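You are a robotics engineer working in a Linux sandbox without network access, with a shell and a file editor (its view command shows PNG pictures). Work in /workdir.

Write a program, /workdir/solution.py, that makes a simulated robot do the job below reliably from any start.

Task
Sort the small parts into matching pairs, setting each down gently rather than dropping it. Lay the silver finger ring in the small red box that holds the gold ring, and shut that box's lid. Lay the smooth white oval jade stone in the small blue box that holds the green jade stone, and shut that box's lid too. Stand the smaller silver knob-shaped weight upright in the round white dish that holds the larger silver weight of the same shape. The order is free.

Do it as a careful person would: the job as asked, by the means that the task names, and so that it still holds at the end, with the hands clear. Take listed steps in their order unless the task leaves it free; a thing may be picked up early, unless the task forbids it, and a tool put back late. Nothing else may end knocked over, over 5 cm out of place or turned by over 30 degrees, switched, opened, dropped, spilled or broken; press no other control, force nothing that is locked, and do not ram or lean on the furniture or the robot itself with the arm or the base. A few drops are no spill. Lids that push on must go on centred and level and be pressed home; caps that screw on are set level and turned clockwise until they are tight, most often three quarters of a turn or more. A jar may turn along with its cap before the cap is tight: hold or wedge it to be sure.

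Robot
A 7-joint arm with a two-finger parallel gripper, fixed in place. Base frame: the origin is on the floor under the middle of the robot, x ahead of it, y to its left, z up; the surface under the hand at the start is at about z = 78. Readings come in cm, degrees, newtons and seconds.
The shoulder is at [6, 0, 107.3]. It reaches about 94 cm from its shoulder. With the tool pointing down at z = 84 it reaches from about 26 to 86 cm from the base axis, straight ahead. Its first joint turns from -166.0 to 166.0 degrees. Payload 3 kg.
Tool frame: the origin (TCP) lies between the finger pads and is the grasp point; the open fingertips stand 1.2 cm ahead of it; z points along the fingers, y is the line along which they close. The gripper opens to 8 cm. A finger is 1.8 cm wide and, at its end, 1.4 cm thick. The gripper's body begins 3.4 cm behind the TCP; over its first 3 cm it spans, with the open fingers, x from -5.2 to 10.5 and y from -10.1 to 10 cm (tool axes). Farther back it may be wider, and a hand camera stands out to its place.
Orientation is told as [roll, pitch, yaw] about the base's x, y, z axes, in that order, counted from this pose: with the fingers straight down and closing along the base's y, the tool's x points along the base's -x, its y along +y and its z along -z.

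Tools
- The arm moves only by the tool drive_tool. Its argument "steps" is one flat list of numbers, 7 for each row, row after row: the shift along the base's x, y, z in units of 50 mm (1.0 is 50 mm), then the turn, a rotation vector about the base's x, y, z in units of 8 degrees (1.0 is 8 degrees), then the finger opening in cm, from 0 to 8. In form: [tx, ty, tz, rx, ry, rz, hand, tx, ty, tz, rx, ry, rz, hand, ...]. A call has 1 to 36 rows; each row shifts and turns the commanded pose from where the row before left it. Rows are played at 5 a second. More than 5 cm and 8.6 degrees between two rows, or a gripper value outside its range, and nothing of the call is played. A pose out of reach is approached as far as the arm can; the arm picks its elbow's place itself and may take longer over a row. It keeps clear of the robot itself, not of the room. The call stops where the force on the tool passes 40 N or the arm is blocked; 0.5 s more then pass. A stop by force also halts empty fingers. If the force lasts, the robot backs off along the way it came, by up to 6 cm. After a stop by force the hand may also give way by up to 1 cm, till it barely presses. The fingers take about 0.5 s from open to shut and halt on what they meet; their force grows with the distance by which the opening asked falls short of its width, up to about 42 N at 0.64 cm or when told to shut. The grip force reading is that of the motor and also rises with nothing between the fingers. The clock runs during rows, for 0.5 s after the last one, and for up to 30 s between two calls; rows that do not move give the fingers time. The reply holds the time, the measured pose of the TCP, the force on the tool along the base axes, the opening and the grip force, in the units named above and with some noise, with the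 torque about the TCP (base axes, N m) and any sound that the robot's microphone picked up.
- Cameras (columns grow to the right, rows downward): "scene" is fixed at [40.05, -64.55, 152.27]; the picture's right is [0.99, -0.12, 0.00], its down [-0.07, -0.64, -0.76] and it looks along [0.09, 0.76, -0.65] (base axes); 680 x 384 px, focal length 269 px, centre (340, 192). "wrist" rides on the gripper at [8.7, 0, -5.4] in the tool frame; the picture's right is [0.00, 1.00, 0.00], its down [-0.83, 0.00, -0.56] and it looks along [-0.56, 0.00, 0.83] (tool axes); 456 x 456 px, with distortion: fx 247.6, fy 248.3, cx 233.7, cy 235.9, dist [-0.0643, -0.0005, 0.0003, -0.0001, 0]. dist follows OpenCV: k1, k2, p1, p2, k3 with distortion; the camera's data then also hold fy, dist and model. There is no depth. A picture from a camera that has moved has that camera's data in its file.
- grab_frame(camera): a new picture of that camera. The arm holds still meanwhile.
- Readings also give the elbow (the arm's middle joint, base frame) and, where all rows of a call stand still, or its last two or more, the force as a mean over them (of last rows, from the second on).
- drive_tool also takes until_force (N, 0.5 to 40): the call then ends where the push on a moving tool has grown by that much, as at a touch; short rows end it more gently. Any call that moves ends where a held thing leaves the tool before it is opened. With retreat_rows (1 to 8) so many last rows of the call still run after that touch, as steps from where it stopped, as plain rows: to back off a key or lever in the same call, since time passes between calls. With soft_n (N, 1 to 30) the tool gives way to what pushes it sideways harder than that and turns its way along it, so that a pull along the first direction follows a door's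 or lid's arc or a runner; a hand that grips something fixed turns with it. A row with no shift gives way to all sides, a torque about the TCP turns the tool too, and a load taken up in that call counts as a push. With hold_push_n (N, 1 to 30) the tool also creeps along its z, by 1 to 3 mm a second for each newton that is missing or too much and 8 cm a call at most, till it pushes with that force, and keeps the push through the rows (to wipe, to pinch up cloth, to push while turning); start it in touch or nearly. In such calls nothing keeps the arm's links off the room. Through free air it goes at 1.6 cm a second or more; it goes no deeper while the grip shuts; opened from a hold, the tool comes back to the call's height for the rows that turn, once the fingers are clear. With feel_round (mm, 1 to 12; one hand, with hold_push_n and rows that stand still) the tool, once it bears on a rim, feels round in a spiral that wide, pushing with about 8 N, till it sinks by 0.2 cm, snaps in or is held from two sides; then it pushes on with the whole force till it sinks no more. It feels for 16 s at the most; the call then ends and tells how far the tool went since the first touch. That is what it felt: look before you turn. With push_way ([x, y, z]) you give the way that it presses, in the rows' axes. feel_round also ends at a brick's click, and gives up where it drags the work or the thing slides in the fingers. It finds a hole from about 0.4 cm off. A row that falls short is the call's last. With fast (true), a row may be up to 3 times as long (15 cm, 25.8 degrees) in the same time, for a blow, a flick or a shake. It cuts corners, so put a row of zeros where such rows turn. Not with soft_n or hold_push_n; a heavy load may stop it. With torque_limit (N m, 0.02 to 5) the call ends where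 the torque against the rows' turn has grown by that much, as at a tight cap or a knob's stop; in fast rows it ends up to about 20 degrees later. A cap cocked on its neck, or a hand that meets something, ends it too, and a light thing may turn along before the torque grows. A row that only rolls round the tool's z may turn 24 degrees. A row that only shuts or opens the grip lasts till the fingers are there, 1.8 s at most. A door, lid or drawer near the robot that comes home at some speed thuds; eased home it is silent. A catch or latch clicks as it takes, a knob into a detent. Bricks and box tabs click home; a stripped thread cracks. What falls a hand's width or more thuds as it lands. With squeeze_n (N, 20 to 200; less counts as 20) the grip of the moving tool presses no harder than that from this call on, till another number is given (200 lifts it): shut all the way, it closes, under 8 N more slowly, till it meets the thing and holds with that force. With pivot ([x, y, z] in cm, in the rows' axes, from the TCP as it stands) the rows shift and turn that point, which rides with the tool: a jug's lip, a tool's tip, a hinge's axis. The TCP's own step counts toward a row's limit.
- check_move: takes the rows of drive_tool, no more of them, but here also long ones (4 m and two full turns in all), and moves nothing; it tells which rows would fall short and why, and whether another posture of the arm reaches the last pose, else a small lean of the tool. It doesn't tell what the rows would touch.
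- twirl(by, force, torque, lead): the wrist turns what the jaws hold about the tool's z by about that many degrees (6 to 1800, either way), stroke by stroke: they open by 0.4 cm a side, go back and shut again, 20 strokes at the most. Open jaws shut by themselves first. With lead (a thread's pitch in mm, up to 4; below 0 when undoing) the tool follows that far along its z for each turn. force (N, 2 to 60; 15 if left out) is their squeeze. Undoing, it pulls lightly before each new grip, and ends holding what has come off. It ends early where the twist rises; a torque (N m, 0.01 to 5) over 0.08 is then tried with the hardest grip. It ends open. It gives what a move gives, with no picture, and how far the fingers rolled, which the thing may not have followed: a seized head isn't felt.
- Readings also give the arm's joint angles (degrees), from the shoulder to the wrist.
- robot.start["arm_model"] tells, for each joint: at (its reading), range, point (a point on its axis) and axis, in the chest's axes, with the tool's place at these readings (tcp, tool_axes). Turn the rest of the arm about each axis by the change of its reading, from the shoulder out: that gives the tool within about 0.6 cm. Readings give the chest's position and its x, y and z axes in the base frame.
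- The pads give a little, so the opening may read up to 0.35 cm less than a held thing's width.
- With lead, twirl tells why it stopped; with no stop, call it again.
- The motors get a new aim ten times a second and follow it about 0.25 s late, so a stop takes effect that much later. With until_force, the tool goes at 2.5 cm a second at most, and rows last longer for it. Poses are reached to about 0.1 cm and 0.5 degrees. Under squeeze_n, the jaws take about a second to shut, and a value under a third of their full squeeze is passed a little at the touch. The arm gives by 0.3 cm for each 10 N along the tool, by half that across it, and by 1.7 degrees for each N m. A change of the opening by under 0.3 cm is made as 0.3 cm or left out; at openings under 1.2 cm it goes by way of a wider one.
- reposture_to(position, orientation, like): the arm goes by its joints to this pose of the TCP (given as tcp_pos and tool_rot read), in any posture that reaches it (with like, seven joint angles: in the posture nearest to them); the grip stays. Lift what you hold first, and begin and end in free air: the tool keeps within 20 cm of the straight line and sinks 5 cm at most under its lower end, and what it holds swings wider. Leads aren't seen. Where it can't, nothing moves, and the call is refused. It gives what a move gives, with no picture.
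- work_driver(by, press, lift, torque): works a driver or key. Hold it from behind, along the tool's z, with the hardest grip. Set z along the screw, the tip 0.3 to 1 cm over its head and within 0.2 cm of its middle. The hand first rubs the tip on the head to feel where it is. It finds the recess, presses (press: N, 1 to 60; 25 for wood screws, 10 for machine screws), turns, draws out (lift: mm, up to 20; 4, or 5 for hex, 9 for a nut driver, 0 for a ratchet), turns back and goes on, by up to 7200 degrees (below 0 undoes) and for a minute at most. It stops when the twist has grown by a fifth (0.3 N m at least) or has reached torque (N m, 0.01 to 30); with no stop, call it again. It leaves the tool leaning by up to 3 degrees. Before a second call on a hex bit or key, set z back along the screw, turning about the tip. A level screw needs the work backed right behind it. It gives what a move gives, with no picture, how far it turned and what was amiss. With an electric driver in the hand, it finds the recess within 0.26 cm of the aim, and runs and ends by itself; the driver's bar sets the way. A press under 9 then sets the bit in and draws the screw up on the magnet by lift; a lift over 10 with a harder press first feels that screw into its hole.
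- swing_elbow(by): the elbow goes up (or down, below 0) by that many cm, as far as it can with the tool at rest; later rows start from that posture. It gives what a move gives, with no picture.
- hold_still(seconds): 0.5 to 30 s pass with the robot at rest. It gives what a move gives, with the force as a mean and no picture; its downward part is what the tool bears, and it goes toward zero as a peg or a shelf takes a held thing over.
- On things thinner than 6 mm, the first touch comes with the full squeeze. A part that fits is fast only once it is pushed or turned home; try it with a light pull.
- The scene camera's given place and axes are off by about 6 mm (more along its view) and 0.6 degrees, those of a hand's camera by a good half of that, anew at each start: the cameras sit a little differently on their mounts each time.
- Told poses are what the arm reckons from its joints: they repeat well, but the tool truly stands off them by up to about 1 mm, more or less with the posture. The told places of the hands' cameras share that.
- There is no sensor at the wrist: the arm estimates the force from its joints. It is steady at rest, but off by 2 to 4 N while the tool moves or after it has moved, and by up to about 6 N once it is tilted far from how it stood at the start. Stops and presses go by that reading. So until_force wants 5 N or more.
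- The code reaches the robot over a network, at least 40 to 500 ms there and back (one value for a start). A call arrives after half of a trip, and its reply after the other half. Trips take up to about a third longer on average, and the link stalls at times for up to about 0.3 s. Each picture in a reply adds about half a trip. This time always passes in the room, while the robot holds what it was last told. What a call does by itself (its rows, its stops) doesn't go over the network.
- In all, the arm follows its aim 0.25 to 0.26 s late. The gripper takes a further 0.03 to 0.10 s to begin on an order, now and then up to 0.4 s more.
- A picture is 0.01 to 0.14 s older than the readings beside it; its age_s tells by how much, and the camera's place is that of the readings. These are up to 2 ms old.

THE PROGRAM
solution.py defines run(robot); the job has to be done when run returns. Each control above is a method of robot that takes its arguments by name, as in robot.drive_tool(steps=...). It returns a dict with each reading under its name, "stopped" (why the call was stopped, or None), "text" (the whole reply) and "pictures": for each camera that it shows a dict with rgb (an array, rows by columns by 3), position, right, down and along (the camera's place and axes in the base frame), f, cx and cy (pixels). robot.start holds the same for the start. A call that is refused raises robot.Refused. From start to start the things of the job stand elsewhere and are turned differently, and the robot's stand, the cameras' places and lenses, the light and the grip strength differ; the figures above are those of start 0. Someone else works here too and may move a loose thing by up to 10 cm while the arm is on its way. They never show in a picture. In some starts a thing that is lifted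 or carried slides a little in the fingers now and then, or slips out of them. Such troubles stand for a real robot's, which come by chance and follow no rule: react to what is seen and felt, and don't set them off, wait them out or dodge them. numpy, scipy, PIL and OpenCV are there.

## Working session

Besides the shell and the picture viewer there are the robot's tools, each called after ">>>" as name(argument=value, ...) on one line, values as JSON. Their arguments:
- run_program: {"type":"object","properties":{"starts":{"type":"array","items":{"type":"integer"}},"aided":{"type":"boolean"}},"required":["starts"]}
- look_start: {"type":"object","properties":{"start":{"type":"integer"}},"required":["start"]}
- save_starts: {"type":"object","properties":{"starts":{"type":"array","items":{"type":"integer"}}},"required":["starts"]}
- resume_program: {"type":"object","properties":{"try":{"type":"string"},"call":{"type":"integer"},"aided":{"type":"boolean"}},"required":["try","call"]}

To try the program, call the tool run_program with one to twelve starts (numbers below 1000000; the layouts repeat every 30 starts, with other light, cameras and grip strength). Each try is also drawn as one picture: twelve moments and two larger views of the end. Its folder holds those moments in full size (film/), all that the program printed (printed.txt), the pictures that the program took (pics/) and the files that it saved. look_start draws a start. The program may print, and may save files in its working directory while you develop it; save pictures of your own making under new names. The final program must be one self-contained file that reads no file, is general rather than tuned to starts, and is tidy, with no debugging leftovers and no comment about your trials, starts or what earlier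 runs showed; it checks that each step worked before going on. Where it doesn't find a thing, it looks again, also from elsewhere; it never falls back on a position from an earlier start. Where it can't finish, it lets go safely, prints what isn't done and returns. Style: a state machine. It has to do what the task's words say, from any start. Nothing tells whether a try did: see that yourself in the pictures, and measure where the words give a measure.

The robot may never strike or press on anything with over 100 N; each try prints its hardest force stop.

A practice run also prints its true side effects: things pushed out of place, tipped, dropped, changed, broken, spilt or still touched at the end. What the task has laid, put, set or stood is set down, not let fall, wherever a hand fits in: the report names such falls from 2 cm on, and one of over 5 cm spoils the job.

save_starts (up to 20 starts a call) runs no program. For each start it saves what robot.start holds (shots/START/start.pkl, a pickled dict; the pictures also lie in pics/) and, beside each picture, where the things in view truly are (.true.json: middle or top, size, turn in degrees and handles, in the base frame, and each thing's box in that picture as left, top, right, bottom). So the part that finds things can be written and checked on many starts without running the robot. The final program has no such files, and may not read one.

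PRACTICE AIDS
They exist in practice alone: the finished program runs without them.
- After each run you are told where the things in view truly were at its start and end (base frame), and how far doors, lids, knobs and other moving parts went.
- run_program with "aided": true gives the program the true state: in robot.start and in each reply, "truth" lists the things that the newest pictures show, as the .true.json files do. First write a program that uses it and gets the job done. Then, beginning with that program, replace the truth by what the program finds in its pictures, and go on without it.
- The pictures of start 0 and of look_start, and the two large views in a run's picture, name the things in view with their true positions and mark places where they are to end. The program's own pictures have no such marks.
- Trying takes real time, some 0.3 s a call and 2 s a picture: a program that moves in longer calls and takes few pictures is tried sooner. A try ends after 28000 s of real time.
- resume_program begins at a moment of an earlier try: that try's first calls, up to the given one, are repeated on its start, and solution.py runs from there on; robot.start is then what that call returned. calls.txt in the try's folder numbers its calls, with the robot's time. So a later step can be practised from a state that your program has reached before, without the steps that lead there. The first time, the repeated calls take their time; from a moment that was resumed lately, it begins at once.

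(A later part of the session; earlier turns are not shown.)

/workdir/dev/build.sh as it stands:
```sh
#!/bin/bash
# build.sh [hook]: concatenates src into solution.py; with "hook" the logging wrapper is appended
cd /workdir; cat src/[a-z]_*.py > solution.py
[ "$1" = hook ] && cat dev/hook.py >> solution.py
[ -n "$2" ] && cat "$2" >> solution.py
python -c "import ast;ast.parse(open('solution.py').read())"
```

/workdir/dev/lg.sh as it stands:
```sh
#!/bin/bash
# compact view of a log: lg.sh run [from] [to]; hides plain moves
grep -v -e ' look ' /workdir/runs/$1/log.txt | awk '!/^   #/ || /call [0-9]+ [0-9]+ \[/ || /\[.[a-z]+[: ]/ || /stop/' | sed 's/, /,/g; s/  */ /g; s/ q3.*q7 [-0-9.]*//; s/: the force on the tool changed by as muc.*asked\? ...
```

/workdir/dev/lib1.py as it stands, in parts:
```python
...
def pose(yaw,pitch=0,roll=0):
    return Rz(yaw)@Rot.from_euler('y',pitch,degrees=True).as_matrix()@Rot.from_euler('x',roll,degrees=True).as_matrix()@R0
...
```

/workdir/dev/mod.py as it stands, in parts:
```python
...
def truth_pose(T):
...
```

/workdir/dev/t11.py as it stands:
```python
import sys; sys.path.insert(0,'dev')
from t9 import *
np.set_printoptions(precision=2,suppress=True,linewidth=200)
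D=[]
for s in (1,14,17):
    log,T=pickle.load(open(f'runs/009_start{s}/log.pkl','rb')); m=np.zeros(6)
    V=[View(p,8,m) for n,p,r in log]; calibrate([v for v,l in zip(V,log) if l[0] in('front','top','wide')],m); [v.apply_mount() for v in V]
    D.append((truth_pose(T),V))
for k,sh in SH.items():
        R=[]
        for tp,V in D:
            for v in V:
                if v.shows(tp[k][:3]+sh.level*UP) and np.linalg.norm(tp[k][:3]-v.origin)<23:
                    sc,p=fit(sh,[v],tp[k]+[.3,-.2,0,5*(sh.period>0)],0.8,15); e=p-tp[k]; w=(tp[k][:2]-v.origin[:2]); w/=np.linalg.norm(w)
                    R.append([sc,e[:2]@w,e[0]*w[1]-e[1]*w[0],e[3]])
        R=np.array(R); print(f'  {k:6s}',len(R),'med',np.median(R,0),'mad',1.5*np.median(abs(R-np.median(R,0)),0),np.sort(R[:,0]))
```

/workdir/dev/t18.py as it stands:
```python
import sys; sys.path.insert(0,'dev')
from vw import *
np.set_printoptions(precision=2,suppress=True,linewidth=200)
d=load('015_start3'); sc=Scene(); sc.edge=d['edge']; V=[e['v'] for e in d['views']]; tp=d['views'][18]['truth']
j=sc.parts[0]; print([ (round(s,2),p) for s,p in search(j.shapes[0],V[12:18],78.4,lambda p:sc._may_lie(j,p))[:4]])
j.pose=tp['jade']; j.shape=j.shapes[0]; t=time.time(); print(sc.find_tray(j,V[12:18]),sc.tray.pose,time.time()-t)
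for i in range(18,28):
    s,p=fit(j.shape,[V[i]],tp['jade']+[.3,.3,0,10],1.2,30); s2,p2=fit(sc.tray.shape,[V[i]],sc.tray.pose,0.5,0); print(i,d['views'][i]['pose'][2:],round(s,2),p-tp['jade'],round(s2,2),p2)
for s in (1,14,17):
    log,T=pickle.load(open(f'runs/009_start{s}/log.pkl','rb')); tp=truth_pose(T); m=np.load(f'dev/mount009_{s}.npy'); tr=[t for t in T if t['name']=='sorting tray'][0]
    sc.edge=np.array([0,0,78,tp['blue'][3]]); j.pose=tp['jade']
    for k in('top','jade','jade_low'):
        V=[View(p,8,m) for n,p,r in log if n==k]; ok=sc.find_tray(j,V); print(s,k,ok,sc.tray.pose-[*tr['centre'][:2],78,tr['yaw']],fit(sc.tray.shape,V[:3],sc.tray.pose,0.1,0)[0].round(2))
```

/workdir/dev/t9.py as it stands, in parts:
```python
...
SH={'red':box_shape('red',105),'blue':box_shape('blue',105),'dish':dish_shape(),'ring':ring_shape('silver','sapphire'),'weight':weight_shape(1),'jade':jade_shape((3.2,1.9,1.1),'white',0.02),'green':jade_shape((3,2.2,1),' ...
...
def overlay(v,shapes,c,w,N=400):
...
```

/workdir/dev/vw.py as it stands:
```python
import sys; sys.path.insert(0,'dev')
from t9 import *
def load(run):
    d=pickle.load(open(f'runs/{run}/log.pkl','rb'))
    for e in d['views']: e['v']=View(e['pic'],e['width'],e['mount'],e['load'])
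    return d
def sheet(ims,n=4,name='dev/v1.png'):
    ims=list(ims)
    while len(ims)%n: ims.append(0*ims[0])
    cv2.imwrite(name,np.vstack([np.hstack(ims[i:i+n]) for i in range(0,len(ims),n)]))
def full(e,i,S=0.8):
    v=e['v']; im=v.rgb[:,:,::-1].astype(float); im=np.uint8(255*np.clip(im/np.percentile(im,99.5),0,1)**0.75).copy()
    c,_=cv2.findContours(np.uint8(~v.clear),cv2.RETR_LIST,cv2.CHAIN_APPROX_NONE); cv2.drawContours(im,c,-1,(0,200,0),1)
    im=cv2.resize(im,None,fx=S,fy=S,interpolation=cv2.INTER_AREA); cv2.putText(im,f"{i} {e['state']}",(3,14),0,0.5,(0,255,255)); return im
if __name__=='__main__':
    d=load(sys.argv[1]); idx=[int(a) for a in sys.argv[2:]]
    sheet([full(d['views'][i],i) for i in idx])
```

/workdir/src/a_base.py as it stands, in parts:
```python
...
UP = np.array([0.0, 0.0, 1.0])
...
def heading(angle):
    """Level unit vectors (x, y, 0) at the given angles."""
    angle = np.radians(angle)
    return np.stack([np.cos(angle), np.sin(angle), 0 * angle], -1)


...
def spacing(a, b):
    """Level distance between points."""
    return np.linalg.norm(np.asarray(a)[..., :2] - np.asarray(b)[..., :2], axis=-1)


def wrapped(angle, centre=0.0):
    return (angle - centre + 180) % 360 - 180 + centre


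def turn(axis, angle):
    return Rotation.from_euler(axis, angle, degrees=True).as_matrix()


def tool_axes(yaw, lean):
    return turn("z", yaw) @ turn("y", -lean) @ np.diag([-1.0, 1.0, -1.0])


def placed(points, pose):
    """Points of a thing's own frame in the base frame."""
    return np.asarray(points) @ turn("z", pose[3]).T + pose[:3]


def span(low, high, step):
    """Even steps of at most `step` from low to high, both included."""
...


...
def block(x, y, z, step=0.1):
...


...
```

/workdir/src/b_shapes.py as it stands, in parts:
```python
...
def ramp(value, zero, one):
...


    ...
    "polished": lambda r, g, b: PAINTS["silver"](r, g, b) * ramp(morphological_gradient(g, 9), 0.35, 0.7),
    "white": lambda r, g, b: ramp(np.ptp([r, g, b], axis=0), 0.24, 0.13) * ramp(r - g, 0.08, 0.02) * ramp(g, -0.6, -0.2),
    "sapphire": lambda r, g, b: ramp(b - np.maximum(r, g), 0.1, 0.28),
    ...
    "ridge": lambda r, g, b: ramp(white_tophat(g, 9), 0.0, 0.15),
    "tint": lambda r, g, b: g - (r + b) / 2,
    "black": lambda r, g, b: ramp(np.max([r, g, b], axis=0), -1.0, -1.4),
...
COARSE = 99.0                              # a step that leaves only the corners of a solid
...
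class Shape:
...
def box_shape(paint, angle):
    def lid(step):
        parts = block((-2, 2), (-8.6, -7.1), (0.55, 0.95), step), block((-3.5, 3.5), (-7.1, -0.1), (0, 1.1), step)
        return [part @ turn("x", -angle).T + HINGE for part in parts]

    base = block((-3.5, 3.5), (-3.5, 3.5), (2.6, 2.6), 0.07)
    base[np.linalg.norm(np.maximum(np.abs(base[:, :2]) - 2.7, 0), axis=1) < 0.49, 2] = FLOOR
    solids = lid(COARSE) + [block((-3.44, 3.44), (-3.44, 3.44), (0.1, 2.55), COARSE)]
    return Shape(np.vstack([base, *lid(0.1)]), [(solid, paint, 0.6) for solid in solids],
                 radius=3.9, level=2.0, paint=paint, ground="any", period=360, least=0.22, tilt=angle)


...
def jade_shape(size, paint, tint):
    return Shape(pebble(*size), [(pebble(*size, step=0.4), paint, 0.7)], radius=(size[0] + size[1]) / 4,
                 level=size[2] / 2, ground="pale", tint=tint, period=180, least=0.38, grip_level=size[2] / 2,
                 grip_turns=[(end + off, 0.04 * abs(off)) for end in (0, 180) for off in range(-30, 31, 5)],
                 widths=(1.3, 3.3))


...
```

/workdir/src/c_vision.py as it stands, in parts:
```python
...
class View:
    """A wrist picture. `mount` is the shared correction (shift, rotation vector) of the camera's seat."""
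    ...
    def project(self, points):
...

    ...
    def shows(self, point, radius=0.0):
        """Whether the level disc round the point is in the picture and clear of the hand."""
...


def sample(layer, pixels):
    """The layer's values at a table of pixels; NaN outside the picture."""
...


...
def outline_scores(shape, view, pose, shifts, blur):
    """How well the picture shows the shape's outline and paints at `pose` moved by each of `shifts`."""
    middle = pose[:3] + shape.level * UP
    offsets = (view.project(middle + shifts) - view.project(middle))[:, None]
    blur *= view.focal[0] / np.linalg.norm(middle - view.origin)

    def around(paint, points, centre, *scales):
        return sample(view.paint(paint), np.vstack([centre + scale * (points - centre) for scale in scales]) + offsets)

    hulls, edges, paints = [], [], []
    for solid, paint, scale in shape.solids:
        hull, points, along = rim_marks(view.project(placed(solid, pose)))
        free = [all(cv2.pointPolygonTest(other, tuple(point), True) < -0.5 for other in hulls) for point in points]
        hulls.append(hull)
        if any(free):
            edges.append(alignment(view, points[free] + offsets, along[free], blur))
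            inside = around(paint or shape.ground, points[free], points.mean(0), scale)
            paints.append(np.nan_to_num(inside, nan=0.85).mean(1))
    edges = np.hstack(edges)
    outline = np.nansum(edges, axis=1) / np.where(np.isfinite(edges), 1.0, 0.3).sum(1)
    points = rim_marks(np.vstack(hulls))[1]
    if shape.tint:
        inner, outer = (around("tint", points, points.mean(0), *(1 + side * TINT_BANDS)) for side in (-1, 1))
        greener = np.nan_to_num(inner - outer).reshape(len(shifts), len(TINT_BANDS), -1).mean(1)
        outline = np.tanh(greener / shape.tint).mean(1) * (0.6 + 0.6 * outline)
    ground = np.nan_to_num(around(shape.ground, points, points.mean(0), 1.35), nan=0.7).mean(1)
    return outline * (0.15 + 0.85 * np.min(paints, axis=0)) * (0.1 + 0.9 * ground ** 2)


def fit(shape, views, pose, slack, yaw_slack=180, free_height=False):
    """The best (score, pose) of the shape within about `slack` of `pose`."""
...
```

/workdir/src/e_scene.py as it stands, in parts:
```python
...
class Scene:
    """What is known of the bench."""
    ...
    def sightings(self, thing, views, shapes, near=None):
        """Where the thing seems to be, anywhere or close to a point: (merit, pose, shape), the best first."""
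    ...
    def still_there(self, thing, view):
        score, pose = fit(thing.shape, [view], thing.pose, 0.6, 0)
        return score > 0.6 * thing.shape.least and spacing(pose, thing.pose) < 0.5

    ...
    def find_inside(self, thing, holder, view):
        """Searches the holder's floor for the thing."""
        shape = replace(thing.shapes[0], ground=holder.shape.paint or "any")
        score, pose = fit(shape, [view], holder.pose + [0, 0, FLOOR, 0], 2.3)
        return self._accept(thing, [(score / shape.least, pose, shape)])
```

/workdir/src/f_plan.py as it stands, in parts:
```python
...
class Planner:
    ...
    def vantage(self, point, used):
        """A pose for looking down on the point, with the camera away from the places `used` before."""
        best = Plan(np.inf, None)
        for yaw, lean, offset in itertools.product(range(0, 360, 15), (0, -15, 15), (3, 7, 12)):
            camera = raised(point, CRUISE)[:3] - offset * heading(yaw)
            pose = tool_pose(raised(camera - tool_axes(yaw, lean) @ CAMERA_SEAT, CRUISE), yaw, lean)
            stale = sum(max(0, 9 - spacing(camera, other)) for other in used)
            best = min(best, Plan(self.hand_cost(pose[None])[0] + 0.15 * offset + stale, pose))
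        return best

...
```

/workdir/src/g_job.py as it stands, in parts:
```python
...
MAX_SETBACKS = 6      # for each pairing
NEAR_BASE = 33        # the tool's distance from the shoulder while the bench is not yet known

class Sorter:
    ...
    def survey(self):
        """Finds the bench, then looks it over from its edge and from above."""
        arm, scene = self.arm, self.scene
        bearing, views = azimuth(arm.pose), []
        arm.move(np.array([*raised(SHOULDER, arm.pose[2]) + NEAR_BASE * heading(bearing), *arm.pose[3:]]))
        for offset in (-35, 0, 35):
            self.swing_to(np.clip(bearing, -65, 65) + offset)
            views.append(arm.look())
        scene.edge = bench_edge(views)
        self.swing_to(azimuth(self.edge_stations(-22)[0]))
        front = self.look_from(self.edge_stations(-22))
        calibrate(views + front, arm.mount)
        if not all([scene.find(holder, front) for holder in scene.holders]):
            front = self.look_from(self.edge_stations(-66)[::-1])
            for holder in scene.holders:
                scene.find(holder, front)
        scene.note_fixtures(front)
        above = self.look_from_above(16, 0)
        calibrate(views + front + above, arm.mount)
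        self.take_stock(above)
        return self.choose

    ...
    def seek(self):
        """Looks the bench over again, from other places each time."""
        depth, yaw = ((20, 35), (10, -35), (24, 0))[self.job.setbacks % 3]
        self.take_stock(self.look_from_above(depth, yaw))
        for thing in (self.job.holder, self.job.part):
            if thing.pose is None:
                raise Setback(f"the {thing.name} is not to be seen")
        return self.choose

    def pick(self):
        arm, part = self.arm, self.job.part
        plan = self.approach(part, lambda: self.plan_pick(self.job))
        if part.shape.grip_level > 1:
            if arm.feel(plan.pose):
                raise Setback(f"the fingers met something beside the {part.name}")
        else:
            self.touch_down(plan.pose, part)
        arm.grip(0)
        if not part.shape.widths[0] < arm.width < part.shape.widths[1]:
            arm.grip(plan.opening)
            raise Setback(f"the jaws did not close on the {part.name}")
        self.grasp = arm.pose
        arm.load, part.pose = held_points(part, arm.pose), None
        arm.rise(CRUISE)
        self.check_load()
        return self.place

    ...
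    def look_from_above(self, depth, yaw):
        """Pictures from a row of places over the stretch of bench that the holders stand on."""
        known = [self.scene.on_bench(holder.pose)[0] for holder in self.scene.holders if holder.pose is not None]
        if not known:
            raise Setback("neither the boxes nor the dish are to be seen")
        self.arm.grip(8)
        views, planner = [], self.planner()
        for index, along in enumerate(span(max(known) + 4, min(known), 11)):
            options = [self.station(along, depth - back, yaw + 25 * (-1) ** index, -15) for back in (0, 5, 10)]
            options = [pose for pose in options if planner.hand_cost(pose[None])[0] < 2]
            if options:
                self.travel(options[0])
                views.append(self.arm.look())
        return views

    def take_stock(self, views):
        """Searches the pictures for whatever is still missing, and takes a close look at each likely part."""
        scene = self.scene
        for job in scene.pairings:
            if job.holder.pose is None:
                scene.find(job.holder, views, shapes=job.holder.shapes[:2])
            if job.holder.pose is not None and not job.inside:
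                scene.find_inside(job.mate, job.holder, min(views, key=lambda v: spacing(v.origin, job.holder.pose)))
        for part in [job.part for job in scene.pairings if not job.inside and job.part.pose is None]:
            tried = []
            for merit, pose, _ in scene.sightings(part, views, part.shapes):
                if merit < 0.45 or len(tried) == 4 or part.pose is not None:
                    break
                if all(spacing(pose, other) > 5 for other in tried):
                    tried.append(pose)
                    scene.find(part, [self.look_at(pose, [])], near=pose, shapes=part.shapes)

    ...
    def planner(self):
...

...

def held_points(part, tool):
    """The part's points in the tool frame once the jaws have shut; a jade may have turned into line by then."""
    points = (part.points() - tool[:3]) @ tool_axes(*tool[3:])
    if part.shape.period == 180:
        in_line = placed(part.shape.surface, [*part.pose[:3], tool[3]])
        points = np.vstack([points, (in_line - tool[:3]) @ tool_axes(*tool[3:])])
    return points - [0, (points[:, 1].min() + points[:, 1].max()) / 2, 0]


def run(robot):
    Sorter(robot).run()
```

>>> run_program(starts=[3], aided=true)

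```text
start 3: the program ran to its end; ended at 48 s after 39 calls; force stops 0; side effects: none; picture: runs/016_start3/film.png
truly, at the start (base frame, cm): ring middle [60.8, -13.7, 78.4], turned -149.0 degrees; stone box middle [46.4, -3.4, 79.3], turned 4.0 degrees; red box lid middle [46.0, 1.9, 84.5], turned to 105.0 degrees (shut 0.0, open 105.0); jade stone middle [76.3, -25.4, 78.9], turned 58.0 degrees; stone box middle [54.0, -42.0, 79.3], turned -90.0 degrees; blue box lid middle [59.3, -42.0, 84.5], turned to 105.0 degrees (shut 0.0, open 105.0); test weight middle [57.1, -34.5, 79.6], turned 158.0 degrees; gel dish top [54.0, -60.0, 78.4], turned -90.0 degrees; test weight middle [54.0, -58.5, 80.4], turned -90.0 degrees; desiccant dish middle [54.0, -60.0, 80.0], turned -90.0 degrees
truly, at the end (base frame, cm): ring middle [60.8, -13.7, 78.4], turned -149.0 degrees; stone box middle [46.4, -3.4, 79.3], turned 4.0 degrees; red box lid middle [46.0, 1.9, 84.5], turned to 105.0 degrees (shut 0.0, open 105.0); jade stone middle [76.3, -25.4, 78.9], turned 58.0 degrees; stone box middle [54.0, -42.0, 79.3], turned -90.0 degrees; blue box lid middle [59.3, -42.0, 84.5], turned to 105.0 degrees (shut 0.0, open 105.0); test weight middle [57.1, -34.5, 79.6], turned 158.0 degrees; gel dish top [54.0, -60.0, 78.4], turned -90.0 degrees; ring middle [45.2, -3.7, 78.8], turned 4.0 degrees; test ticket middle [73.5, -17.0, 78.0], turned -87.0 degrees; microscope lamp switch middle [59.4, 7.8, 81.5], turned to -12.0 degrees (shut -12.0, open 12.0); focus knob middle [63.5, 14.8, 97.7], turned to -0.8 degrees (shut -90.0, open 180.0); amethyst stone middle [70.9, -31.5, 79.1], turned -83.0 degrees; citrine stone middle [75.8, -30.7, 79.0],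 turned 105.0 degrees; ruby stone middle [70.6, -36.4, 79.0], turned -36.0 degrees; sorting tray middle [73.5, -34.0, 78.6], turned -90.0 degrees
truly, parts that move: red box lid turns from 0 (shut) to 105 (open) degrees: 105 at the start, 105 to 105 on the way, 105 at the end; blue box lid turns from 0 (shut) to 105 (open) degrees: 105 at the start, 105 to 105 on the way, 105 at the end; zoom knob turns from 0 (shut) to 180 (open) degrees: 0 at the start, 0 to 0 on the way, 0 at the end; focus knob turns from -90 (shut) to 180 (open) degrees: -0.8 at the start, -0.8 to -0.8 on the way, -0.8 at the end; microscope head slides from -6 (shut) to 12 (open) mm: -0 at the start, -0 to -0 on the way, -0 at the end; microscope lamp switch turns from -12 (shut) to 12 (open) degrees: -12 at the start, -12 to -12 on the way, -12 at the end; cabinet plus button slides from 0 (shut) to 2 (open) mm: -0 at the start, -0 to -0 on the way, -0 at the end; cabinet minus button slides from 0 (shut) to 2 (open) mm: -0 at the start, -0 to -0 on the way, -0 at the end
survey: there is no place to look from
Not done: the white jade is not in the blue box.
Not done: the blue box is not shut.
Not done: the silver ring is not in the red box.
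Not done: the red box is not shut.
Not done: the small weight is not in the white dish.
```

```bash
cd /workdir; dev/lg.sh 016_start3; cat > dev/t20.py <<'E'
import sys; sys.path.insert(0,'dev')
from vw import *
np.set_printoptions(precision=1,suppress=True,linewidth=200)
for run in sys.argv[1:]:
    d=load(run); sc=Scene(); sc.edge=d['edge']; E=[e for e in d['views'] if e['state']=='survey']; tp=E[-1]['truth']
    V=[e['v'] for e in E if abs(e['pose'][2]-99)<.5 and abs(e['pose'][4]+15)<2]
    for h,k in zip(sc.holders,('blue','red','dish')): h.pose,h.shape=tp[k],h.shapes[0]
    b=tp['blue']; loc=lambda p:((p[:3]-b[:3])@turn('z',b[3]))[:2].round()
    for j,k in zip(sc.parts,('jade','ring','weight')):
        print(run,k,' '.join(f"{m:.2f}{'*' if k in tp and spacing(p,tp[k])<1.2 else loc(p)}" for m,p,_ in sc.sightings(j,V,j.shapes)[:6]))
E
python dev/t20.py 016_start3
```

```text
== survey cpu 0
 find blue box OK 0.56 tilt 105 [53.94,-41.95,78.0,-90.0] next 0.27 err [-0.06,0.05]
 find red box OK 0.56 tilt 105 [46.36,-3.38,78.0,3.75] next 0.03 err [-0.04,0.02,0.0,-0.25]
 find white dish OK 0.53 [53.92,-59.94,78.0,0.0] next 0.25 err [-0.08,0.06]
 find green jade OK 0.87 [53.85,-40.98,78.4,-91.88] err [-0.15,0.02,0.0,-1.88]
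 find gold ring OK 0.48 [45.1,-3.39,78.4,5.62] err [-0.08,0.06,0.0,1.62]
 find large weight OK 0.35 [54.08,-58.45,78.4,0.0] err [0.08,0.05]
== finish cpu 13
016_start3 jade 0.96[23. 18.] 0.84[21. 18.] 0.75[-11.  21.] 0.68* 0.59[ 0. 17.] 0.38[-6. 23.]
016_start3 ring 1.63* 0.65[14. 24.] 0.54[-16.  22.] 0.47[ 0. 22.] 0.37[-6. 16.] 0.36[ 8. 17.]
016_start3 weight 0.90* 0.82* 0.59[14. 22.] 0.59[14. 22.] 0.43[12. 20.] 0.39[19. 15.]
```

```bash
cd /workdir; cat > dev/t21.py <<'E'
import sys; sys.path.insert(0,'dev')
from vw import *
np.set_printoptions(precision=3,suppress=True,linewidth=200)
L=[]
d=load('016_start3'); L.append(([e['v'] for e in d['views'][12:]],d['views'][-1]['truth']))
for s in (1,14,17):
    log,T=pickle.load(open(f'runs/009_start{s}/log.pkl','rb')); tp=truth_pose(T); m=np.load(f'dev/mount009_{s}.npy')
    L.append(([View(p,8,m) for n,p,r in log if n in('top','jade')],tp))
for V,tp in L:
    for name,p in (('jade',tp['jade'][:3]+.7*UP),('tray',placed([-14,19,.4],tp['blue'])),('tester',placed([20.7,16.7,1.6],tp['blue']))):
        R=[]
        for v in V:
            if v.shows(p,0.5):
                t=np.log(sample(v.smooth,v.project((p+0.3*heading(np.arange(0,360,30)))[None]))+0.05).mean((0,1)); R.append([t[1]-t[0],t[1]-t[2],t[1]])
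        print(name,*np.array(R).round(2)[:4],end='  |  ')
    print()
E
python dev/t21.py
```

```text
jade [ 0.07 -0.08  0.24] [ 0.06 -0.06  0.31] [ 0.06 -0.06  0.36]  |  tray [ 0.04 -0.03  0.19] [ 0.04 -0.02  0.23] [ 0.04 -0.03  0.29]  |  tester [0.12 0.01 0.28] [0.11 0.01 0.29] [0.11 0.02 0.23]  |  
jade [ 0.05 -0.04  0.38] [0.03 0.03 0.13]  |  tray [ 0.04 -0.02  0.24] [0.   0.   0.09]  |  tester [0.13 0.03 0.17]  |  
jade [0.06 0.02 0.51] [0.06 0.01 0.53] [0.04 0.03 0.2 ]  |  tray [ 0.04 -0.01  0.29] [ 0.03 -0.01  0.32] [ 0.01 -0.01  0.06]  |  tester [0.12 0.02 0.16] [0.13 0.04 0.24]  |  
jade [ 0.06 -0.02  0.48] [ 0.06 -0.01  0.41] [0.04 0.02 0.12]  |  tray [ 0.04 -0.01  0.25] [ 0.03 -0.01  0.22] [ 0.02 -0.01  0.06]  |  tester [0.13 0.03 0.16]  |  
```

```bash
cd /workdir; python - <<'E'
s=open('src/b_shapes.py').read()
s=s.replace("g - (r + b) / 2,","g - 0.7 * r - 0.3 * b,")
s=s.replace('''ramp(np.ptp([r, g, b], axis=0), 0.24, 0.13) * ramp(r - g, 0.08, 0.02) * ramp(g, -0.6, -0.2)''','''ramp(np.abs(g - r - 0.03) + np.abs(g - b) / 3, 0.12, 0.07) * ramp(g, -0.6, -0.2)''')
open('src/b_shapes.py','w').write(s)
s=open('src/f_plan.py').read()
s=s.replace("(3, 7, 12)):","(3, 7, 12, 18)):")
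open('src/f_plan.py','w').write(s)
s=open('src/g_job.py').read()
s=s.replace("above = self.look_from_above(16, 0)","above = self.look_from_above(23, 0)").replace("self.take_stock(above)","self.take_stock(front + above)")
s=s.replace("((20, 35), (10, -35), (24, 0))","((16, 35), (28, -35), (10, 0))").replace("for back in (0, 5, 10)]","for back in (0, 5, 10, 15)]")
s=s.replace("if all(spacing(pose, other) > 5 for other in tried):","if all(spacing(pose, other) > 5 for other in tried) and self.planner().vantage(pose, []).cost < 20:")
open('src/g_job.py','w').write(s)
E
python dev/t20.py 016_start3;  python dev/t11.py | grep -e jade -e green; python dev/t18.py | sed -n 3,12p | cut -c1-70; dev/build.sh hook
```

```text
016_start3 jade 0.99* 0.76[23. 18.] 0.68[21. 18.] 0.65[-22.  15.] 0.55[ 0. 17.] 0.49[-12.  21.]
016_start3 ring 1.63* 0.65[14. 24.] 0.54[-16.  22.] 0.47[ 0. 22.] 0.37[-6. 16.] 0.36[ 8. 17.]
016_start3 weight 0.90* 0.82* 0.59[14. 22.] 0.59[14. 22.] 0.43[12. 20.] 0.39[19. 15.]
  jade   6 med [ 0.54 -0.11  0.11 -2.97] mad [0.05 0.07 0.03 1.41] [0.49 0.5  0.52 0.56 0.58 0.58]
  green  9 med [ 0.85 -0.11  0.06 -2.5 ] mad [0.01 0.12 0.07 9.84] [0.29 0.83 0.85 0.85 0.85 0.85 0.85 0.92 0.92]
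18 [93.   55.31 10.  ] 0.75 [-0.02 -0.01  0.   -0.31] 0.18 [ 73.37 -34
19 [93.   28.13 15.  ] 0.74 [-0.04  0.01  0.    0.62] 0.21 [ 73.15 -34
20 [  93.   -145.94  -30.  ] 0.68 [ 0.04  0.04  0.   -0.31] 0.33 [ 73.
21 [93.   36.56  0.  ] 0.71 [-0.03  0.01  0.   -1.25] 0.31 [ 73.44 -34
22 [  93.   -143.44  -30.  ] 0.7 [ 0.01  0.04  0.   -0.31] 0.36 [ 73.4
23 [93.  42.5 10. ] 0.75 [-0.06 -0.01  0.   -0.31] 0.19 [ 73.24 -34.01
24 [93.   28.12 15.  ] 0.74 [-0.04  0.02  0.    0.62] 0.21 [ 73.15 -33
25 [84.8  27.81  5.  ] 0.63 [-0.21 -0.04  0.   -4.06] 0.12 [ 73.34 -34
26 [  93.   -150.94  -30.  ] 0.69 [ 0.03  0.05  0.   -0.31] 0.34 [ 73.
27 [93. 35.  5.] 0.69 [-0.01  0.03  0.   -1.25] 0.28 [ 73.4  -34.03  7
```

>>> run_program(starts=[3], aided=true)

```text
start 3: the program ran to its end; ended at 415 s after 225 calls; force stops 0; side effects: none; picture: runs/017_start3/film.png
truly, at the start (base frame, cm): ring middle [60.8, -13.7, 78.4], turned -149.0 degrees; stone box middle [46.4, -3.4, 79.3], turned 4.0 degrees; red box lid middle [46.0, 1.9, 84.5], turned to 105.0 degrees (shut 0.0, open 105.0); jade stone middle [76.3, -25.4, 78.9], turned 58.0 degrees; stone box middle [54.0, -42.0, 79.3], turned -90.0 degrees; blue box lid middle [59.3, -42.0, 84.5], turned to 105.0 degrees (shut 0.0, open 105.0); test weight middle [57.1, -34.5, 79.6], turned 158.0 degrees; gel dish top [54.0, -60.0, 78.4], turned -90.0 degrees; test weight middle [54.0, -58.5, 80.4], turned -90.0 degrees; desiccant dish middle [54.0, -60.0, 80.0], turned -90.0 degrees
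truly, at the end (base frame, cm): stone box middle [46.4, -3.3, 79.3], turned 4.0 degrees; red box lid middle [46.5, -3.8, 81.4], turned to -0.0 degrees (shut 0.0, open 105.0); jade stone middle [52.9, -42.4, 79.3], turned -33.0 degrees; stone box middle [54.0, -42.0, 79.3], turned -90.0 degrees; blue box lid middle [59.3, -42.0, 84.5], turned to 105.0 degrees (shut 0.0, open 105.0); test weight middle [54.1, -61.3, 80.0], turned 138.0 degrees; gel dish top [54.0, -60.0, 78.4], turned -90.0 degrees; tare button middle [91.5, -42.5, 82.4], slid to -0.0 (shut 0.0, open 0.2); crumpled tissue middle [84.1, -41.7, 78.8]; sapphire stone middle [76.3, -42.5, 78.9], turned -161.0 degrees; quartz stone middle [75.7, -37.4, 79.0], turned 152.0 degrees; lid middle [96.0, -53.0, 87.4], turned -90.0 degrees; turquoise stone middle [71.2, -43.0, 78.8], turned 11.0 degrees; citrine stone middle [75.8, -30.7, 79.0], turned 105.0 degrees; sorting tray middle [73.5, -34.0, 78.6], turned -90.0 degrees; ruby stone middle [70.6, -36.4, 79.0], turned -36.0 degrees
truly, parts that move: red box lid turns from 0 (shut) to 105 (open) degrees: 105 at the start, -0 to 105 on the way, -0 at the end; blue box lid turns from 0 (shut) to 105 (open) degrees: 105 at the start, 105 to 105 on the way, 105 at the end; zoom knob turns from 0 (shut) to 180 (open) degrees: 0 at the start, 0 to 0 on the way, 0 at the end; focus knob turns from -90 (shut) to 180 (open) degrees: -0.8 at the start, -0.8 to -0.8 on the way, -0.8 at the end; microscope head slides from -6 (shut) to 12 (open) mm: -0 at the start, -0 to -0 on the way, -0 at the end; microscope lamp switch turns from -12 (shut) to 12 (open) degrees: -12 at the start, -12 to -12 on the way, -12 at the end; cabinet plus button slides from 0 (shut) to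 2 (open) mm: -0 at the start, -0 to -0 on the way, -0 at the end; cabinet minus button slides from 0 (shut) to 2 (open) mm: -0 at the start, -0 to -0 on the way, -0 at the end
verify: the white jade is not in the blue box
pick: there is no room for the hand at the white jade
pick: there is no room for the hand at the white jade
pick: there is no room for the hand at the white jade
pick: there is no room for the hand at the white jade
pick: there is no room for the hand at the white jade
Not done: the white jade is not in the blue box.
Not done: the blue box is not shut.
```

```bash
cd /workdir; dev/lg.sh 017_start3 8 100; grep -n -B4 'not in the blue' runs/017_start3/log.txt | grep look
```

```text
 find white jade OK 0.64 [76.31,-25.41,78.2,57.19] next 0.19 err [0.01,-0.01,-0.2,-0.81]
 find tray OK 0.45 [73.49,-34.01,78.0,-90.0] next 0.21 err [-0.01,-0.01]
 find white jade OK 0.62 [76.31,-25.37,78.4,57.19] err [0.01,0.03,0.0,-0.81]
 find silver ring OK 0.49 [60.85,-13.91,78.2,-148.12] next 0.1 err [-0.08,0.0,0.2,0.88]
 find silver ring OK 0.51 [60.87,-13.93,78.0,-148.12] err [-0.06,-0.02,0.0,0.88]
 find small weight OK 0.24 [57.02,-34.45,78.2,0.0] next 0.1 err [-0.08,0.05,0.2,0.0]
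 find small weight OK 0.25 [57.03,-34.48,78.0,0.0] err [-0.07,0.02]
== choose cpu 51
== pick white jade cpu 57
 plan 10.64 [76.0,-25.57,79.8,32.19,5.0] 2.7
 find white jade OK 0.68 [76.28,-25.4,78.4,56.25] err [-0.02,0.0,0.0,-1.75]
 plan 10.19 [75.96,-25.59,79.8,31.25,5.0] 2.7
 still white jade True 0.67 [-0.11,-0.04]
 #55 t128 call 18 6 [75.87,-25.61,79.71] [-0.1,-5.0,31.3] F [2.3,-0.5,2.7] w 2.7 0.0 stopped in row 17: the force on the tool changed by as much 
== place white jade cpu 63
 plan 7.61 [52.4,-42.09,80.8,-0.0,5.0] 0.0
 find blue box OK 0.45 tilt 105 [53.89,-41.94,78.0,-90.0] err [-0.11,0.06]
 find green jade OK 0.87 [53.76,-41.05,78.4,-101.25] err [-0.24,-0.05,0.0,-11.25]
 plan 7.75 [52.37,-42.09,80.84,-0.0,5.0] 0.0
 still blue box False 0.2 [-0.54,0.0]
 plan 7.75 [52.37,-42.09,80.84,-0.0,5.0] 0.0
 find blue box OK 0.45 tilt 105 [53.95,-41.94,78.0,-90.0] err [-0.05,0.06]
 find green jade OK 0.86 [53.82,-41.06,78.4,-100.31] err [-0.18,-0.06,0.0,-10.31]
 plan 7.75 [52.43,-42.09,80.84,0.0,5.0] 0.0
 still blue box False 0.21 [-0.54,0.0]
 #73 t154 call 20 6 [52.47,-42.14,80.83] [0.1,-5.0,0.1] F [0.1,-1.0,1.4] w 1.73 17.7 
== verify white jade cpu 66
 find blue box OK 0.59 tilt 105 [53.95,-41.94,78.0,-90.0] err [-0.05,0.06]
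 find white jade NO 0.29 [53.01,-42.29,78.4,-34.69] err [0.11,0.11,0.2,-1.69]
 find blue box OK 0.53 tilt 105 [53.92,-41.94,78.0,-90.0] err [-0.08,0.06]
 find white jade NO 0.28 [52.84,-42.22,78.4,-37.5] err [-0.06,0.18,0.2,-4.5]
 find blue box OK 0.51 tilt 105 [54.01,-41.97,78.0,-90.0] err [0.01,0.03]
 find white jade NO 0.29 [52.87,-42.39,78.4,-36.56] err [-0.03,0.01,0.2,-3.56]
!! SETBACK verify the white jade is not in the blue box
== recover white jade cpu 67
== choose white jade cpu 67
== pick small weight cpu 70
 plan 11.76 [56.87,-34.04,80.21,-70.0,20.0] 3.6
 find small weight OK 0.32 [57.06,-34.52,78.0,0.0] err [-0.04,-0.02]
 plan 11.62 [56.9,-34.08,80.21,-70.0,20.0] 3.6
 still small weight True 0.25 [0.02,0.05]
 #98 t200 call 17 6 [56.91,-34.16,80.28] [0.0,-19.9,-70.0] F [0.1,-1.8,2.0] w 3.51 0.1 
== place small weight cpu 74
 plan 8.11 [54.17,-60.8,80.8,-90.0,20.0] 0.0
 find white dish OK 0.67 [53.94,-59.98,78.0,0.0] err [-0.06,0.02]
 find large weight OK 0.25 [53.93,-58.5,78.4,0.0] err [-0.07,-0.0]
 plan 8.05 [54.09,-60.87,80.8,-90.0,20.0] 0.0
 still white dish True 0.45 [0.04,0.11]
 #108 t218 call 23 6 [54.16,-60.9,80.67] [-0.1,-19.9,-89.9] F [0.5,-0.4,3.0] w 1.73 18.0 stopped in row 23: the force on the tool changed by as much 
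== verify small weight cpu 76
 find white dish OK 0.62 [53.98,-60.03,78.0,0.0] err [-0.02,-0.03]
 find small weight OK 0.41 [54.06,-61.3,78.4,0.0] err [-0.04,-0.0]
== choose small weight cpu 76
== pick silver ring cpu 77
 plan 12.39 [60.82,-13.86,79.4,-58.12,5.0] 4.0
 find silver ring OK 0.44 [60.87,-13.92,78.0,-150.0] err [-0.06,-0.0,0.0,-1.0]
 plan 11.93 [60.83,-13.84,79.4,-60.0,5.0] 4.0
 still silver ring True 0.4 [-0.02,-0.02]
 #125 t246 call 18 6 [60.89,-13.9,79.33] [0.0,-5.0,-60.0] F [-0.4,-0.7,1.7] w 4.0 0.1 stopped in row 16: the force on the tool changed by as much 
== place silver ring cpu 79
 plan 9.02 [46.6,-4.96,80.69,93.75,5.0] 0.0
 find red box OK 0.46 tilt 105 [46.37,-3.28,78.0,4.69] err [-0.03,0.12,0.0,0.69]
 find gold ring OK 0.46 [45.13,-3.38,78.4,4.69] err [-0.05,0.07,0.0,0.69]
 plan 8.57 [46.65,-4.87,80.69,94.69,5.0] 0.0
 still red box True 0.23 [-0.05,0.02]
 #136 t266 call 20 6 [46.61,-4.92,80.69] [0.0,-5.0,94.9] F [0.2,-0.2,0.3] w 2.16 17.4 
== verify silver ring cpu 81
 find red box OK 0.46 tilt 105 [46.37,-3.31,78.0,4.69] err [-0.03,0.09,0.0,0.69]
 find silver ring OK 0.44 [46.76,-4.39,78.4,5.62] err [-0.11,0.06,0.2,-0.38]
== choose silver ring cpu 81
== shut silver ring cpu 81
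 plan 3.69 [45.66,5.32,88.04,79.69,10.0] 0.0
 find red box OK 0.41 tilt 105 [46.4,-3.28,78.0,4.69] err [-0.0,0.12,0.0,0.69]
 plan 3.52 [45.69,5.35,88.04,79.69,10.0] 0.0
 still red box True 0.4 [0.0,0.0]
 #152 t287 call 10 6 [45.75,5.34,87.96] [-0.1,-10.0,79.8] F [1.6,-1.9,2.1] w 0.0 20.5 
 #153 t295 call 36 10 [46.4,-3.94,85.08] [-0.1,-10.0,79.7] F [-0.1,0.5,1.2] w 0.0 20.5 
 #154 t297 call 6 10 [46.52,-4.59,83.64] [-0.1,-10.0,79.7] F [-0.1,-0.5,2.2] w 0.0 20.6 
 #155 t299 call 20 14 [46.53,-4.64,83.23] [-0.1,-10.0,79.7] F [-2.7,-0.3,6.8] w 0.0 20.4 stopped in row 11: the force on the tool changed by as much 
 #156 t302 call 16 22 [46.55,-4.65,83.03] [-0.3,-9.7,79.7] F [-1.3,-1.6,3.2] w 0.0 20.5 stopped in row 11: the force on the tool changed by as much ['heard: click']
 find red box OK 0.69 [46.43,-3.37,78.0,3.75] next 0.37 err [0.03,-0.07,0.0,-0.25]
== choose silver ring cpu 82
== seek white jade cpu 82
 find green jade OK 0.44 [54.09,-40.8,78.4,-69.38] err [0.09,0.2,0.0,20.62]
 find white jade OK 0.41 [83.38,-42.05,78.2,-68.44] next 0.24 err [30.48,0.35,0.0,-35.44]
 find tray NO 0.08 [83.3,-37.94,78.0,-90.94] next 0.08 err [9.8,-3.94,0.0,-0.94]
 find white jade OK 0.4 [83.37,-42.06,78.0,-67.5] err [30.47,0.34,-0.2,-34.5]
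== choose white jade cpu 87
== pick white jade cpu 88
 plan 19.21 [83.16,-41.89,79.62,142.5,-30.0] 4.1
 find white jade NO 0.28 [83.37,-42.32,78.0,-59.06] err [30.47,0.08,-0.2,-26.06]
 find white jade OK 0.39 [83.37,-42.05,78.2,-68.44] next 0.24 err [30.47,0.35,0.0,-35.44]
 find tray NO 0.09 [83.3,-35.43,78.0,-90.94] next 0.08 err [9.8,-1.43,0.0,-0.94]
126-   #90 look 29
```

```bash
cd /workdir; grep -n -B1 -e 'still blue' -e 'find white jade NO 0.29' -e 'find silver ring OK 0.44' runs/017_start3/log.txt | grep look | awk '{print $NF}' | tr '\n' ' '; cat > dev/t22.py <<'E'
import sys; sys.path.insert(0,'dev')
from vw import *
d=load(sys.argv[1]); ims=[]
for a in sys.argv[2:]:
    i,k,w=a.split(':'); e=d['views'][int(i)]; p=e['truth'][k]
    im=overlay(e['v'],[],p[:3]+UP,float(w),360); cv2.putText(im,f'{i} {k}',(3,14),0,0.5,(0,255,255)); ims.append(im)
sheet(ims)
E
python dev/t22.py 017_start3 23:blue:5 24:blue:6 27:blue:4 28:blue:4 29:blue:4 34:dish:5 38:red:6 39:red:4
```

```text
24 26 35 
```

View /workdir/dev/v1.png

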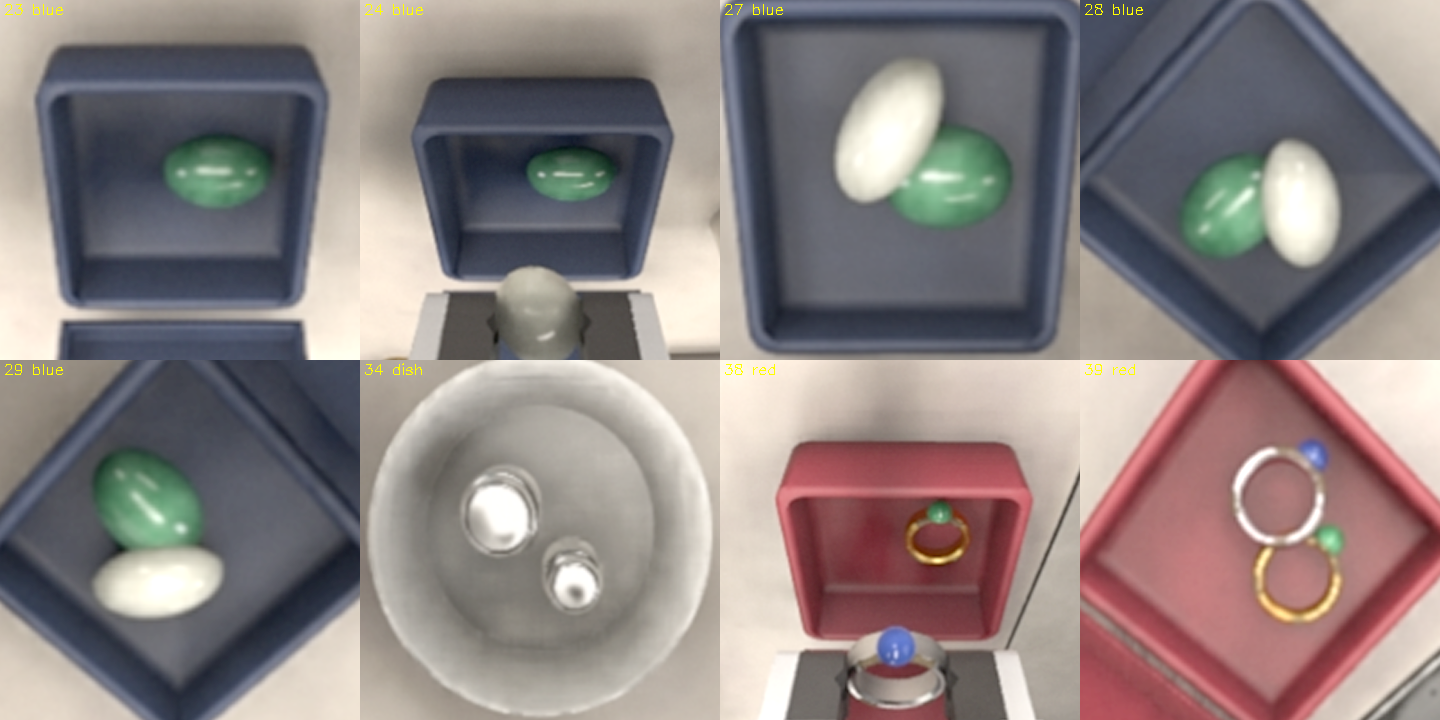

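```bash
cd /workdir; python - <<'E'
s=open('src/b_shapes.py').read()
s=s.replace('''    solids = lid(COARSE) + [block((-3.44, 3.44), (-3.44, 3.44), (0.1, 2.55), COARSE)]
''','''    mouth = block((-3.15, 3.15), (-3.15, 3.15), (2.55, 2.55), COARSE)
    solids = lid(COARSE) + [mouth, block((-3.44, 3.44), (-3.44, 3.44), (0.1, 2.55), COARSE)]
''').replace("[(solid, paint, 0.6) for solid in solids]","[(solid, paint, 0.8) for solid in solids]").replace("least=0.38, grip","least=0.43, grip")
open('src/b_shapes.py','w').write(s)
s=open('src/c_vision.py').read()
s=s.replace("(0.6 + 0.6 * outline)","(0.45 + 0.9 * outline)")
open('src/c_vision.py','w').write(s)
s=open('src/e_scene.py').read()
s=s.replace('''        shape = replace(thing.shapes[0], ground=holder.shape.paint or "any")
''','''        shape = thing.shapes[0]
        shape = replace(shape, ground=holder.shape.paint or "any", least=0.18, tint=shape.tint * (thing not in self.parts))
''').replace("thing.pose, 0.6, 0)","thing.pose, 1.0, 0)").replace("spacing(pose, thing.pose) < 0.5","spacing(pose, thing.pose) < 0.75")
open('src/e_scene.py','w').write(s)
s=open('src/g_job.py').read()
old=s[s.index('def held_points'):s.index('def run(robot)')]
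s=s.replace(old,'''def held_points(part, tool, opening=0.0):
    """The part's points in the tool frame; an oval stone turns toward the jaws' line as far as their opening tells."""
    skew = wrapped(2 * (part.pose[3] - tool[3])) / 2 if part.shape.period == 180 else 0
    options = [(placed(part.shape.surface, part.pose - [0, 0, 0, turned]) - tool[:3]) @ tool_axes(*tool[3:])
               for turned in span(0, skew, 4)]
    points = min(options, key=lambda points: abs(np.ptp(points[:, 1]) - PAD_GIVE - opening))
    return points - [0, (points[:, 1].min() + points[:, 1].max()) / 2, 0]


''').replace("held_points(part, arm.pose), None","held_points(part, arm.pose, arm.width), None")
s=s.replace("NEAR_BASE = 33 ","PAD_GIVE = 0.3        # the opening reads this much less than a held stone's width\nNEAR_BASE = 33 ")
open('src/g_job.py','w').write(s)
s=open('dev/hook.py').read()
s=s.replace("thing.pose, 0.6, 0)","thing.pose, 1.0, 0)")
open('dev/hook.py','w').write(s)
E
python dev/t11.py | head -2; cat > dev/t23.py <<'E'
import sys; sys.path.insert(0,'dev')
from vw import *
np.set_printoptions(precision=2,suppress=True,linewidth=200)
d=load('017_start3'); sc=Scene(); sc.edge=d['edge']
for i,k in ((23,'blue'),(24,'blue'),(27,'blue'),(37,'red'),(38,'red'),(39,'red'),(40,'red'),(41,'red')):
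    e=d['views'][i]; s,p=fit(SH[k],[e['v']],e['truth'][k]+[.2,.2,0,0],1.0,15); print(i,k,round(s,2),p-e['truth'][k])
e=d['views'][42]; print([round(fit(sh,[e['v']],e['truth']['red'],1.2,30)[0],2) for sh in sc.holders[1].shapes])
e=d['views'][39]; print([round(fit(sh,[e['v']],e['truth']['red'],1.2,30)[0],2) for sh in sc.holders[1].shapes])
for i in (23,27,28,29):
    e=d['views'][i]; h=sc.holders[0]; h.pose,h.shape=e['truth']['blue'],h.shapes[0]; sh=replace(sc.parts[0].shapes[0],ground='blue',tint=0); print(i,fit(sh,[e['v']],h.pose+[0,0,.4,0],2.3))
for i in (37,39):
    e=d['views'][i]; sh=replace(sc.parts[1].shapes[0],ground='red',tint=0); print(i,fit(sh,[e['v']],e['truth']['red']+[0,0,.4,0],2.3))
for i in (32,34):
    e=d['views'][i]; sh=replace(sc.parts[2].shapes[0],ground='any',tint=0); print(i,fit(sh,[e['v']],e['truth']['dish']+[0,0,.4,0],2.3),e['truth']['big'])
E
python dev/t23.py
```

```text
  red    6 med [ 0.5   0.02 -0.03 -0.16] mad [0.22 0.05 0.04 0.7 ] [0.35 0.36 0.36 0.63 0.7  0.73]
  blue   9 med [0.4  0.05 0.06 0.31] mad [0.19 0.04 0.03 0.  ] [0.28 0.34 0.35 0.36 0.4  0.65 0.67 0.67 0.68]
23 blue 0.46 [-0.12  0.03  0.    0.  ]
24 blue 0.26 [0.01 0.06 0.   0.  ]
27 blue 0.69 [-0.03  0.06  0.    0.  ]
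37 red 0.47 [-0.03  0.09  0.    0.94]
38 red 0.29 [-0.06  0.12  0.    0.  ]
39 red 0.57 [-0.09  0.03  0.    0.  ]
40 red 0.42 [-0.09  0.12  0.    0.  ]
41 red 0.41 [0.   0.12 0.   0.94]
[np.float64(0.02), np.float64(0.69), np.float64(0.02), np.float64(0.09), np.float64(0.33)]
[np.float64(0.57), np.float64(0.16), np.float64(0.33), np.float64(0.19), np.float64(0.14)]
23 (np.float64(0.06470735885687812), array([ 53.77, -40.84,  78.4 , -79.69]))
27 (np.float64(0.4403777845822865), array([ 53.03, -42.28,  78.4 , -33.75]))
28 (np.float64(0.49155356271891376), array([ 52.86, -42.22,  78.4 , -36.56]))
29 (np.float64(0.4292994011022214), array([ 52.86, -42.36,  78.4 , -35.62]))
37 (np.float64(0.06908516150602148), array([45.14, -3.38, 78.4 ,  4.  ]))
39 (np.float64(0.4352429105193856), array([46.77, -4.39, 78.4 ,  3.06]))
32 (np.float64(0.23997069769126822), array([ 53.66, -58.53,  78.4 ,   0.  ])) [ 54.  -58.5  78.4   0. ]
34 (np.float64(0.40910894099526496), array([ 54.07, -61.29,  78.4 ,   0.  ])) [ 54.  -58.5  78.4   0. ]
```

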